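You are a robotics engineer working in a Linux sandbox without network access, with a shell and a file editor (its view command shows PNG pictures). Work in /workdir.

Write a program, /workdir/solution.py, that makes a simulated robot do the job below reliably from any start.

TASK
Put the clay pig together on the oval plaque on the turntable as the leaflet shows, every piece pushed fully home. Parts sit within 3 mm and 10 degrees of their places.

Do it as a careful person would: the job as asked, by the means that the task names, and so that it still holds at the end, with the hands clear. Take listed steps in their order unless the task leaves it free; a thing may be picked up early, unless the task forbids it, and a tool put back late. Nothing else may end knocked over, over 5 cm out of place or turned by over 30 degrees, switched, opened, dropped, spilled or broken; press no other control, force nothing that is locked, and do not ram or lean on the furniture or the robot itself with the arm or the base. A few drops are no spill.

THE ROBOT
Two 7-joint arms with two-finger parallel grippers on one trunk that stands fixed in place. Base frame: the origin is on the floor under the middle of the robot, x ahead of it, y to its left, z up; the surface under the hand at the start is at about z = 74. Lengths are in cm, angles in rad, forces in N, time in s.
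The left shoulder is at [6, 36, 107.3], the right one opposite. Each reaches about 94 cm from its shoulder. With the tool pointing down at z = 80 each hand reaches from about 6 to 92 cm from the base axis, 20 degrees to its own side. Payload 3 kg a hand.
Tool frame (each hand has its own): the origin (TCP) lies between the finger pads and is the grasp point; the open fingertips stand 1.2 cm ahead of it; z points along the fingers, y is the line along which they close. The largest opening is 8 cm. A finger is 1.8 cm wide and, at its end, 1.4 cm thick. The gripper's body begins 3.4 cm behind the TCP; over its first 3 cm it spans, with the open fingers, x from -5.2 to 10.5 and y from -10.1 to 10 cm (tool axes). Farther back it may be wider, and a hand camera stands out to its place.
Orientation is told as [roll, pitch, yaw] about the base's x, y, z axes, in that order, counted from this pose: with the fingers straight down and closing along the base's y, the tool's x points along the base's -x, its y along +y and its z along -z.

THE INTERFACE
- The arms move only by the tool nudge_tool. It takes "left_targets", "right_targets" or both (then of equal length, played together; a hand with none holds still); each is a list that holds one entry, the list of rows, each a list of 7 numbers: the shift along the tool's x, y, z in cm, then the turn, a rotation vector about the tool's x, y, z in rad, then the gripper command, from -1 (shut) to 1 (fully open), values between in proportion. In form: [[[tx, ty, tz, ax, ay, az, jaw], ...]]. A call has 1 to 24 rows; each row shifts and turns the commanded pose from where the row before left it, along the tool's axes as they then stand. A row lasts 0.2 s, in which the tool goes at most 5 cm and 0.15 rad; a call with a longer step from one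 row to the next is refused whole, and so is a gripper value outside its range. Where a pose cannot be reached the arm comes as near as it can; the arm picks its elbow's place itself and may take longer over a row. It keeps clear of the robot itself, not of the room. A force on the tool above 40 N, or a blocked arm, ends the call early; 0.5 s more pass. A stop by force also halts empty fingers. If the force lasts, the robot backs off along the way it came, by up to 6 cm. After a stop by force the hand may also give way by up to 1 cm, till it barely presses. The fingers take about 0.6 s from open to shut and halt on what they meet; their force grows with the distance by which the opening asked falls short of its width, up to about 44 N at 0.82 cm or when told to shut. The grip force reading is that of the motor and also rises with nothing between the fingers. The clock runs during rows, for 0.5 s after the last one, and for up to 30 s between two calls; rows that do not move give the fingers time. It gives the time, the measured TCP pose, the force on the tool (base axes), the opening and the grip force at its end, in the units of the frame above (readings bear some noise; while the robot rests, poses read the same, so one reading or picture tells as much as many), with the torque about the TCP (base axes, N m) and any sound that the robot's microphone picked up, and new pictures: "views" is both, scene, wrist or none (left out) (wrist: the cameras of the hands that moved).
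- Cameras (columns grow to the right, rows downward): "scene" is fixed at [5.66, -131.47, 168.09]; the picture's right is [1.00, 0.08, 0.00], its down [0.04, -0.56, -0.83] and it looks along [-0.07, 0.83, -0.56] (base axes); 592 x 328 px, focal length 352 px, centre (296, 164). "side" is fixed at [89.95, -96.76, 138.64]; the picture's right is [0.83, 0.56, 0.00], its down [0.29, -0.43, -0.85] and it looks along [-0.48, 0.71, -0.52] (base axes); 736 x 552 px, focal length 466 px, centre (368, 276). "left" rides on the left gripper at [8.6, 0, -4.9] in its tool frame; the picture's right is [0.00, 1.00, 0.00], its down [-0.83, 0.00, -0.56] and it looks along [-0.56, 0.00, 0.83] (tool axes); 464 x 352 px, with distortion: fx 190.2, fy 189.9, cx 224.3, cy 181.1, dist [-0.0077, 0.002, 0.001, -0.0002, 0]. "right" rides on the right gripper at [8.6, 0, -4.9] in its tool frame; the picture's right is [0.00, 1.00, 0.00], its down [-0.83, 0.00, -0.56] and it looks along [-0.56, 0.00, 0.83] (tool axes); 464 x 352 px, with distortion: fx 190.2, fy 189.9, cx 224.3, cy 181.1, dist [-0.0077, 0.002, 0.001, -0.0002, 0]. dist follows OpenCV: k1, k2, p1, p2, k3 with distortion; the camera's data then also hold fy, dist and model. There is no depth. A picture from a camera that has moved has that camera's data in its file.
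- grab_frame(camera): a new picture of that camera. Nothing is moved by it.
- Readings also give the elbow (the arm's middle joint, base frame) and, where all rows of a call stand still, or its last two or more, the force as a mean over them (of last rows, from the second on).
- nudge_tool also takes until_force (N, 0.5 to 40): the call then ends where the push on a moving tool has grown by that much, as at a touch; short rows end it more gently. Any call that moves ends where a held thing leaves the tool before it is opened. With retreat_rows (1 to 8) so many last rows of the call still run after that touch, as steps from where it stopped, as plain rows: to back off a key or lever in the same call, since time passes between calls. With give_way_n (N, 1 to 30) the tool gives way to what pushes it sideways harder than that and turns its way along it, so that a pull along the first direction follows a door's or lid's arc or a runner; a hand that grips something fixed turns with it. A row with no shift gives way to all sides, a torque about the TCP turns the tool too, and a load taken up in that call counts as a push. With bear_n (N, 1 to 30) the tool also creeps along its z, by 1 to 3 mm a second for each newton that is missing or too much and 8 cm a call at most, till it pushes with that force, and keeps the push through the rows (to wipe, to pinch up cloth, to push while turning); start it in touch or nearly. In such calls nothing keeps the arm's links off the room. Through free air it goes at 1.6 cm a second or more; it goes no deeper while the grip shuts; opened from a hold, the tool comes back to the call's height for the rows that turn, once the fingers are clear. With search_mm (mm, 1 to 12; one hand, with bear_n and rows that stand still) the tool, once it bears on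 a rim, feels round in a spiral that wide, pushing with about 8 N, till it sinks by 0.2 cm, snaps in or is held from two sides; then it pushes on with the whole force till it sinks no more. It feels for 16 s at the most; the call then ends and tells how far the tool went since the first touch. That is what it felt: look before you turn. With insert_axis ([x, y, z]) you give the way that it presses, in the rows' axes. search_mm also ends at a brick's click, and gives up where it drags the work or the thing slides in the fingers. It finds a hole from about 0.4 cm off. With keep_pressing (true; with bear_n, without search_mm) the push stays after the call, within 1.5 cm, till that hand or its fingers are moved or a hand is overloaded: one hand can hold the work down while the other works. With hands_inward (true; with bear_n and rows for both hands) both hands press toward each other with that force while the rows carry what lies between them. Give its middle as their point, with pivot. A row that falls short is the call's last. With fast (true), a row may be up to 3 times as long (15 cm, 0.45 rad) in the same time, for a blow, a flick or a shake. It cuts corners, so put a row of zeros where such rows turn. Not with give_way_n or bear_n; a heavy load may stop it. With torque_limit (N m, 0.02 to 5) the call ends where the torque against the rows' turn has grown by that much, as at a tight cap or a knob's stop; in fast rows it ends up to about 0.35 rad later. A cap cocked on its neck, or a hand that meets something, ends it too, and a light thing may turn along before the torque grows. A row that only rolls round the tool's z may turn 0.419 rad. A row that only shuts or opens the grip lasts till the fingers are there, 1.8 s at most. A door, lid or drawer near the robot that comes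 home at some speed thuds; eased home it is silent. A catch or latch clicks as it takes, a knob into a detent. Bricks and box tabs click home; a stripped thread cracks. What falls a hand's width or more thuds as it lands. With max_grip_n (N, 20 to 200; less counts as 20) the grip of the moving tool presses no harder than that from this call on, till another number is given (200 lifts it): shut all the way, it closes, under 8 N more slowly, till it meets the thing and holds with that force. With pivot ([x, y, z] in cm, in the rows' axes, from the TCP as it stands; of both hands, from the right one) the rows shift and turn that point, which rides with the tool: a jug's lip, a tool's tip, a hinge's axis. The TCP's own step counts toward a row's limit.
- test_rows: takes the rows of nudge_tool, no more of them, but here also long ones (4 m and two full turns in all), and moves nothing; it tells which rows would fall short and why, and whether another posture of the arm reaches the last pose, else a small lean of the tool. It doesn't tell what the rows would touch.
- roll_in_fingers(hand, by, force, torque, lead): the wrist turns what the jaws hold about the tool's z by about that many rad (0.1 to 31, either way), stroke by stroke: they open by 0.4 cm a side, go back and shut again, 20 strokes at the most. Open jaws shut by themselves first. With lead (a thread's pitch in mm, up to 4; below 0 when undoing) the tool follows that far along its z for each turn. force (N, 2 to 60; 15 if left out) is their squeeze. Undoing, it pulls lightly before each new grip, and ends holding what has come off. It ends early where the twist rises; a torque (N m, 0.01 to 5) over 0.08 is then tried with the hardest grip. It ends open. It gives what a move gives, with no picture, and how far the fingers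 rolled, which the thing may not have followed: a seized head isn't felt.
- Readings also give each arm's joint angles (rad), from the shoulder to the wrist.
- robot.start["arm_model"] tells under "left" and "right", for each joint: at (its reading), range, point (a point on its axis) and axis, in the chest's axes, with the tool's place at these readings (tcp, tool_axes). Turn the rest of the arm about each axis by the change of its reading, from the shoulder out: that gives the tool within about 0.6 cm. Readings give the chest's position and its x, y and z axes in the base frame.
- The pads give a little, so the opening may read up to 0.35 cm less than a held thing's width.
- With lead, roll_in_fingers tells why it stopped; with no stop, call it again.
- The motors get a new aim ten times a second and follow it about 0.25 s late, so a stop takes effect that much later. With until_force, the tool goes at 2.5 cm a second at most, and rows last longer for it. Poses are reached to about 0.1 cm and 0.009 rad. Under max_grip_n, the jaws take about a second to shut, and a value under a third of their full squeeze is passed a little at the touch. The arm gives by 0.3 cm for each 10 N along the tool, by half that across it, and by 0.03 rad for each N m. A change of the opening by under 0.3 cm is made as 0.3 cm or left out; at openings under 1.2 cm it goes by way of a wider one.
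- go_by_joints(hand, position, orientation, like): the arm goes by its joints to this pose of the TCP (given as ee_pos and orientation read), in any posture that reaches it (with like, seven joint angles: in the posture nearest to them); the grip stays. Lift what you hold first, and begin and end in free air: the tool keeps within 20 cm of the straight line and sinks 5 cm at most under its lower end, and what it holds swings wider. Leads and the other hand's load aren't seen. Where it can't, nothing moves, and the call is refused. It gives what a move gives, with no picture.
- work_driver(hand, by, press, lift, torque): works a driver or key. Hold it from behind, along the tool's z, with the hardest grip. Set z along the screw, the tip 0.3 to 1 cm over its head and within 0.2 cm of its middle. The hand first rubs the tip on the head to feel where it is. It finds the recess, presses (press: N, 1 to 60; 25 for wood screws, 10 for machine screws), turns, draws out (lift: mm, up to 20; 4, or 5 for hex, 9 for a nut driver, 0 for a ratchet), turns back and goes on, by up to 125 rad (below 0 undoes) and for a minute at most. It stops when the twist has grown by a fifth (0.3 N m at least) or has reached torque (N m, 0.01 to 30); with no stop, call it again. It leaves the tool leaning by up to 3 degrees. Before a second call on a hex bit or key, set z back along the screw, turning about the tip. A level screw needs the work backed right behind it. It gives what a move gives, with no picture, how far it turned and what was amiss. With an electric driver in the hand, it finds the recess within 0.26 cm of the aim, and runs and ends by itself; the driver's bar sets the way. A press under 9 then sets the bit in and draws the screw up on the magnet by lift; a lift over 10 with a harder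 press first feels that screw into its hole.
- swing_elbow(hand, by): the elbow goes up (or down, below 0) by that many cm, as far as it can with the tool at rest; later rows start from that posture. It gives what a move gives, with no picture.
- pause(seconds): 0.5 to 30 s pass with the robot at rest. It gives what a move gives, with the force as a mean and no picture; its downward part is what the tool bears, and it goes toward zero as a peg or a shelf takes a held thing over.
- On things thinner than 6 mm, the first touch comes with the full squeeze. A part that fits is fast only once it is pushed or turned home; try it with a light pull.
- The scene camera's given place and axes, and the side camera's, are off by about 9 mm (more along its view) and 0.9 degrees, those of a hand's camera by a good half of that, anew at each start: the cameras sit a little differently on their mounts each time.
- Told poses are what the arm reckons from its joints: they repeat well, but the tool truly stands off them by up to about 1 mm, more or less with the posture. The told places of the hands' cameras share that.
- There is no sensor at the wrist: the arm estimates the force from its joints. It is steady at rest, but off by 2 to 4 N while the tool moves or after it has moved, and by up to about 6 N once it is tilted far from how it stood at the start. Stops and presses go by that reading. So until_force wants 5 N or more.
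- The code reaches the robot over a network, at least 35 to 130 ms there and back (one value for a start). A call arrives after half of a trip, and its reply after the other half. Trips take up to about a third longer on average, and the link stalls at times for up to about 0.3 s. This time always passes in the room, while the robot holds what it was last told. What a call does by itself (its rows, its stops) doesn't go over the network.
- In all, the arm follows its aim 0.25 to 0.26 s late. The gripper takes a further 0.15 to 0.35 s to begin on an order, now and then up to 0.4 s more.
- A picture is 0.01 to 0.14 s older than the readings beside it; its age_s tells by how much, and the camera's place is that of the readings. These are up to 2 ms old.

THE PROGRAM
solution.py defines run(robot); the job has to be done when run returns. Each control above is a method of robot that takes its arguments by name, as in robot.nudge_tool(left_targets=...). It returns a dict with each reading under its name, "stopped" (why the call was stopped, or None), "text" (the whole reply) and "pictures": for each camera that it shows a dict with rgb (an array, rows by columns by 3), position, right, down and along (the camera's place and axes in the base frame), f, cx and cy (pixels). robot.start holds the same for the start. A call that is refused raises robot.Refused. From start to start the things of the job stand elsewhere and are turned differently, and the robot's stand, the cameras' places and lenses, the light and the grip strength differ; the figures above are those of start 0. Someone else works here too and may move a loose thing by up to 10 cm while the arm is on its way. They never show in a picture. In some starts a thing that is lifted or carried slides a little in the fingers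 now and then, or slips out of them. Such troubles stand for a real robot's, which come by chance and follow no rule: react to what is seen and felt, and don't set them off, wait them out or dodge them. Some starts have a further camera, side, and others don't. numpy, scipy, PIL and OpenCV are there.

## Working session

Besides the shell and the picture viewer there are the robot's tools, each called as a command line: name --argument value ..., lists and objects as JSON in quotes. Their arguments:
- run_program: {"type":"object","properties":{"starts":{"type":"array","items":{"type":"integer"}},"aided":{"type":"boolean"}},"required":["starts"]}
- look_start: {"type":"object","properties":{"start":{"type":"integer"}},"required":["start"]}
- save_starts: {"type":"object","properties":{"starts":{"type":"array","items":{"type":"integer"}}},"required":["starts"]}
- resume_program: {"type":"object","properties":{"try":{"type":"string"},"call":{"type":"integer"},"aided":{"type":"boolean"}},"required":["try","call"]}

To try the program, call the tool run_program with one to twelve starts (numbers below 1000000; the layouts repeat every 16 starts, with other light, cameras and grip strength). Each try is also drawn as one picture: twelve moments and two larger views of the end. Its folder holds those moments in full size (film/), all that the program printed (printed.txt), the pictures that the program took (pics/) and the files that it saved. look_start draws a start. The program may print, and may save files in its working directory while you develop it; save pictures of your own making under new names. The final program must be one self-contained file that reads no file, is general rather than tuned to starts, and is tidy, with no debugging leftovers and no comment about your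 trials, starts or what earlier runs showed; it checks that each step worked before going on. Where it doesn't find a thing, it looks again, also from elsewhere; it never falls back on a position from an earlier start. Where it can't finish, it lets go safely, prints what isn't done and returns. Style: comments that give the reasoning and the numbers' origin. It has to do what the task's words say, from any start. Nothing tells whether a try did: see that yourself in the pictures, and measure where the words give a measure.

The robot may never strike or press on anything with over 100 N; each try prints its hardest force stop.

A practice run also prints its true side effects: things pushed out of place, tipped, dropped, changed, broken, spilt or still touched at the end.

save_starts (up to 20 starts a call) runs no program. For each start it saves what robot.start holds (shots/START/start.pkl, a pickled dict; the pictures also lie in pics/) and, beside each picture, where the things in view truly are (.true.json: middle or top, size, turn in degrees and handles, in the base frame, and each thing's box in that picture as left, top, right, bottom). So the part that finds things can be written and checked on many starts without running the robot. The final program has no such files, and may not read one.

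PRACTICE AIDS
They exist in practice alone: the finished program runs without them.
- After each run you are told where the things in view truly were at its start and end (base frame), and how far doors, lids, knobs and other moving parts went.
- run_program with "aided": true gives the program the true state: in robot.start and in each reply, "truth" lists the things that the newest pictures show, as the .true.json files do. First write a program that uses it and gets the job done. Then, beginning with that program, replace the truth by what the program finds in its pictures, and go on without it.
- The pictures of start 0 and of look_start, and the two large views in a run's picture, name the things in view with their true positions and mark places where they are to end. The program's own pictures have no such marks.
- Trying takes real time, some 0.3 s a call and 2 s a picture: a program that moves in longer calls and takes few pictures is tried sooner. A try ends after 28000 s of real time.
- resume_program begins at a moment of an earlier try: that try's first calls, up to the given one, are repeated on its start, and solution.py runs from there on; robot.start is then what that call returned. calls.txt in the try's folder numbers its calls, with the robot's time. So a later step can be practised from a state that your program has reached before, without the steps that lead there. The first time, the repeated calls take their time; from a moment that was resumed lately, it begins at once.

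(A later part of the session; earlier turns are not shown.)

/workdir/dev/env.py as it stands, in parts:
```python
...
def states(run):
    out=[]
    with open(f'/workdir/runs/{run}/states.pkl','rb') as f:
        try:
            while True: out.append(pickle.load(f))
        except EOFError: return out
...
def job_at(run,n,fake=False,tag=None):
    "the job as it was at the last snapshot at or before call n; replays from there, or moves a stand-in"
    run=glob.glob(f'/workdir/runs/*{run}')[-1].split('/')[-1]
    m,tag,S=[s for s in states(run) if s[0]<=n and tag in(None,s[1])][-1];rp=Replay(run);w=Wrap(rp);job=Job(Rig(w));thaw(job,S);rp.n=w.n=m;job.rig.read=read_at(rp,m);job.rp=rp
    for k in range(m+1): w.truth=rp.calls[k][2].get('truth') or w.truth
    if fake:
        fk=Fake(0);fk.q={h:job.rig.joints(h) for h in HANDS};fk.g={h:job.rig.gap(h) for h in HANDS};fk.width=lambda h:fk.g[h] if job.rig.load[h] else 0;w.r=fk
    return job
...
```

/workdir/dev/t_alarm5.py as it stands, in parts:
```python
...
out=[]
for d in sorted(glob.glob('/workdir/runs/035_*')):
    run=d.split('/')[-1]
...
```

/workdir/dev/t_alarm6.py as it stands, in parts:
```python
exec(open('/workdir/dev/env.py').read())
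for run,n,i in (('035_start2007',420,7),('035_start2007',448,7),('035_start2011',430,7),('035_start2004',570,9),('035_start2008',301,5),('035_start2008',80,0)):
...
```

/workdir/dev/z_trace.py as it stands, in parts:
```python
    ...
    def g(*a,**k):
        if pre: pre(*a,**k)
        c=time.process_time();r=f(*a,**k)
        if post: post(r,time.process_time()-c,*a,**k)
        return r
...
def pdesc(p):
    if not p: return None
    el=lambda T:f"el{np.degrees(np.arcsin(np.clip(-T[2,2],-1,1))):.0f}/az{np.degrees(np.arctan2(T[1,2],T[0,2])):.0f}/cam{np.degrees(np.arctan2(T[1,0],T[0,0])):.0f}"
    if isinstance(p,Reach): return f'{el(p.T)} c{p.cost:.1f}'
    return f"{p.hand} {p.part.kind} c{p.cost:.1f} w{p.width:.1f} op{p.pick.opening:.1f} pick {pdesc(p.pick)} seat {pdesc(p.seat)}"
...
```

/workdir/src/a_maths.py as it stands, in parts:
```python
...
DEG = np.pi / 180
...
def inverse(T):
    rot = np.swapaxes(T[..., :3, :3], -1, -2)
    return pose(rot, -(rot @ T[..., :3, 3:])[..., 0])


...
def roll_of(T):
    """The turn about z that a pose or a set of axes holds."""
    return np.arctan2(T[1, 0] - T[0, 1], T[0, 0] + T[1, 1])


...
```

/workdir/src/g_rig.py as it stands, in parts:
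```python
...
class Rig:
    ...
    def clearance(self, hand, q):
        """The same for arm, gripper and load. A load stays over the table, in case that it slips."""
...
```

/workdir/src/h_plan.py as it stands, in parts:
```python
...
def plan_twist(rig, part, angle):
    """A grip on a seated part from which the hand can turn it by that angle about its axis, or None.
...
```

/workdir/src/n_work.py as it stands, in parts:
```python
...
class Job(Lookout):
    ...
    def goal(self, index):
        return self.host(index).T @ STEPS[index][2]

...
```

```bash
cd /workdir; export OPENBLAS_NUM_THREADS=1; sed -n '/^def grip_styles/,/^def plan_move/p' src/h_plan.py | sed -n '8,150p' | grep -n "def square_grips" -A22; grep -n "def seat_clearances" -A10 src/h_plan.py; grep -n "def tightness" -A5 src/h_plan.py; grep -n "^def fit" -A7 src/e_view.py; grep -n "^def refit" -A16 src/*.py | cut -d- -f3-; cat > dev/t_twist.py <<'E'
exec(open('/workdir/dev/env.py').read())
for d in sorted(glob.glob('/workdir/runs/035_*')):
    run=d.split('/')[-1];S=[s for s in states(run) if s[1]=='advance' and len(s[2]['built'])==12][0];job=job_at(run,S[0],fake=True,tag='advance');room=job.room;head=room.built[8];c=time.time()
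    p=plan_twist(job.rig,head,5*DEG)
    tw=roll_of(inverse(job.goal(8))@head.T)/DEG;g=lambda s:[t['yaw'] for t in job.rig.robot.truth if s in t['name']][:1]
    print(run,pdesc(p),p and room.clearance(p.pick.T[None],p.pick.opening,[head]).round(2),round(time.time()-c,1),'est',round(tw,1),'true',np.subtract(g('head'),g('plaque')))
E
python3 dev/t_twist.py
```

```text
6:def square_grips(kind):
7-    """Grips for fitting a part, in its own frame: the fingers close across its axis, at its waist.
8-    Returns the tool's poses [style, azimuth], the width at each azimuth and the costs."""
9-    size = KINDS[kind]
10-    azimuths = np.arange(0, 360, 10 if size.width == size.depth else 90) * DEG      # an oval only square
11-    leans = np.arange(-60, 61, 7.5) if size.width > 5 else np.arange(-172.5, 181, 7.5)
12-    tools, cost = grip_styles(about(2, azimuths + np.pi / 2) @ TOOL_DOWN, size.waist * EZ, leans)
13-    # Farther out it holds less well, but the fingers clear the pig better; over the hat, they clear the ears.
14-    outs = [0, 0.45, 0.85][:1 + (size.stroke == DOWEL) + (kind == "hat")]
15-    tools = np.concatenate([shifted(tools, out * EZ) for out in outs])
16-    cost = np.concatenate([cost + 4.4 * out for out in outs])
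17-    widths = np.hypot(size.width * np.cos(azimuths), size.depth * np.sin(azimuths))
18-    return tools, widths, cost + (widths > size.width + 0.1) * 2.0
19-
20-
21-def carrying_grips(part, daring):
22-    """Grips that only have to carry a part, in the base frame: any two opposite spots of its clay, or
23-    of the whole of it, will do if the line between them is within the pads' friction (25 degrees)."""
24-    azimuth, slope = grid(np.arange(0, 360, 10), [0, -20, 20]).T * DEG
25-    upright = np.tile(about(2, azimuth + np.arctan2(part.T[1, 2], part.T[0, 2])) @ about(0, slope) @ TOOL_DOWN, (2, 1, 1))
26-    closing, ends = upright[:, :, 1], []
27-    whole = place(part.T, np.concatenate([solid.points for solid in part.solids]))
28-    for sign in (1, -1):
103:def seat_clearances(room, tools, widths, but=()):
104-    """At a seat the fingers need room both while they hold the part and as they let go of it."""
105-    out = clearances(room, tools, widths + LET_GO, but)
106-    for column, near in enumerate(((out > -0.15) & (out < 0.45)).T):
107-        out[near, column] = np.minimum(out[near, column], room.clearance(tools[near, column], widths[column], but) + 0.03)
108-    return out
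109-
110-
111-def posture_costs(arm, tools, wanted):
112-    """How awkward the best posture is for each of the wanted poses; infinite for the rest."""
113-    out = np.full(wanted.shape, np.inf)
86:def tightness(clearance):
87-    """The cost of passing that near to something."""
88-    return np.where(clearance > 0.05, 4 * np.exp(-np.maximum(clearance, 0) / 0.35), np.inf)
89-
90-
91-def clearances(room, tools, gaps, but=()):
192:def fit(things, views, others, beliefs, reaches=(4, 2.5, 1.5), mount_belief=None, riders=()):
193-    """Moves the things till their outlines lie on the pictures' edges, looking as many pixels to
194-    either side as each of reaches says. Riders move with the first thing. With mount_belief the
195-    cameras' seats on their hands are corrected too. Returns, for each thing, how many outline
196-    points found their edge, of how many."""
197-    mounts = HANDS * (mount_belief is not None)
198-    weight = linalg.block_diag(*beliefs, *[mount_belief] * len(mounts))
199-    moved = np.zeros(len(weight))
src/e_view.py:238:def refit(thing, views, others, weight, moves=(), good=0.7, riders=()):
    """Fits the thing from where it is thought to be, and, unless that share of its outline then lies
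    on edges, also after each of the moves (shift and turn about its middle). Returns the best share,
    which a short outline cannot make large, and the number of outline points."""
    start, pivot, results = thing.T, middle(thing), []
    for move in np.r_[np.zeros((1, 6)), np.reshape(moves, (-1, 6))]:
        carry([thing, *riders], pose(turn(move[3:]), pivot + move[:3]) @ shifted(start, -pivot))
        found, count = fit([thing], views, others, [weight], (5, 2.5, 1.5), riders=riders)[0]
        results.append((found / (count + 10) - 0.04 * move.any(), count, thing.T))
        if results[0][0] > good:
            break
    share, count, best = max(results, key=lambda result: result[0])
    carry([thing, *riders], best)
    return share, count


def scaled(thing, factor):
035_start2000 None None 9.7 est 0.9 true [0.]
035_start2001 right head c6.3 w5.3 op6.1 pick el90/az-147/cam-124 c3.7 seat el90/az-147/cam-119 c3.3 [0.44] 9.5 est 1.8 true [-1.]
035_start2002 right head c5.3 w5.3 op6.1 pick el90/az125/cam-134 c4.0 seat el90/az125/cam-129 c3.1 [0.54] 9.2 est -0.5 true [1.]
035_start2004 left head c5.1 w5.3 op6.1 pick el90/az62/cam55 c3.6 seat el90/az62/cam60 c3.1 [0.56] 9.4 est -1.0 true [0.]
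035_start2007 left head c4.5 w5.3 op6.1 pick el90/az42/cam-118 c3.6 seat el90/az42/cam-113 c3.0 [0.59] 9.4 est -4.9 true [-6.]
035_start2008 None None 9.1 est 1.4 true [1.]
035_start2010 None None 6.0 est 1.0 true [-1.]
035_start2011 left head c5.0 w5.3 op6.1 pick el90/az27/cam-127 c3.6 seat el90/az27/cam-122 c3.1 [0.59] 5.8 est 0.9 true [0.]
035_start2012 None None 6.7 est 0.9 true [-1.]
035_start2014 None None 9.8 est 2.6 true [2.]
035_start2015 None None 6.0 est 0.5 true [-1.]
035_start2027 left head c5.1 w5.3 op6.1 pick el90/az-13/cam57 c3.7 seat el90/az-13/cam62 c3.1 [0.54] 6.1 est -2.2 true [-3.]
```

```bash
cd /workdir && cmp solution.py bak/final_036.py && echo same && wc solution.py && python -c "import ast;ast.parse(open('solution.py').read());print('parses')" && grep -nE "open\(|pickle|truth|imwrite|np\.save|np\.load|start [0-9]|trial|TODO|debug" solution.py | head -20; grep -nE "^(import|from) " solution.py; sed -n 1,60p solution.py
```

```text
same
  2877  19898 157889 solution.py
parses
12:import collections
13:import contextlib
14:import functools
15:import itertools
16:from dataclasses import dataclass
18:import cv2
19:import numpy as np
20:from scipy import interpolate, linalg, ndimage, optimize
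21:from scipy.sparse.csgraph import shortest_path
22:from scipy.spatial import ConvexHull
23:from scipy.spatial.transform import Rotation
"""Puts the clay pig together on its plaque, in the leaflet's order.

The hand cameras survey the table, and models of the kit's parts are fitted to the pictures. For each step a
grip is planned that suits both the place where the part lies and its seat; where there is none, the part is
first laid down in a handier way, or the turntable is slid aside and later back. The fits are loose and the
plate spins under less force than the arms can feel, so the pictures do the guiding: one hand holds the part
over its seat, the other looks on from the side, and the part goes in by steps till it is seen to be home.

Job.advance does one thing at a time, chosen from what is known just then. Whatever does not go as planned
raises a Setback, after which the part or the pig is looked for anew and the step is tried again.
"""
import collections
import contextlib
import functools
import itertools
from dataclasses import dataclass

import cv2
import numpy as np
from scipy import interpolate, linalg, ndimage, optimize
from scipy.sparse.csgraph import shortest_path
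from scipy.spatial import ConvexHull
from scipy.spatial.transform import Rotation

# ----------------------------------------------------------------------------------------------
# Poses: 4 x 4 matrices, cm and rad
# ----------------------------------------------------------------------------------------------
DEG = np.pi / 180
EX, EY, EZ = np.eye(3)
TOOL_DOWN = np.diag([-1.0, 1.0, -1.0])      # the tool's axes at roll = pitch = yaw = 0
HANDS = ("left", "right")


def unit(v):
    v = np.asarray(v, float)
    return v / np.maximum(np.linalg.norm(v, axis=-1, keepdims=True), 1e-12)


def grid(*axes):
    """All combinations of the values on the axes, one to a row."""
    return np.stack(np.meshgrid(*axes, indexing="ij"), -1).reshape(-1, len(axes))


def turn(vector):
    return Rotation.from_rotvec(np.asarray(vector, float)).as_matrix()


def turn_vector(matrix):
    return Rotation.from_matrix(matrix).as_rotvec()


def about(axis, angles):
    """Rotation matrices about coordinate axis 0, 1 or 2, for an array of angles."""
    angles = np.asarray(angles, float)
    i, j = (axis + 1) % 3, (axis + 2) % 3
    out = np.zeros(angles.shape + (3, 3))
    out[..., axis, axis] = 1
    out[..., i, i] = out[..., j, j] = np.cos(angles)
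    out[..., j, i] = np.sin(angles)
    out[..., i, j] = -out[..., j, i]
```

```bash
cd /workdir && ls && ls tries 2>/dev/null | tail -15
```

```text
__pycache__
bak
build_final
build_x
dev
fakerun
lastlog
lg
log.txt
offlog
pics
runs
shots
solution.py
src
start0
tool_truth.py
v
```

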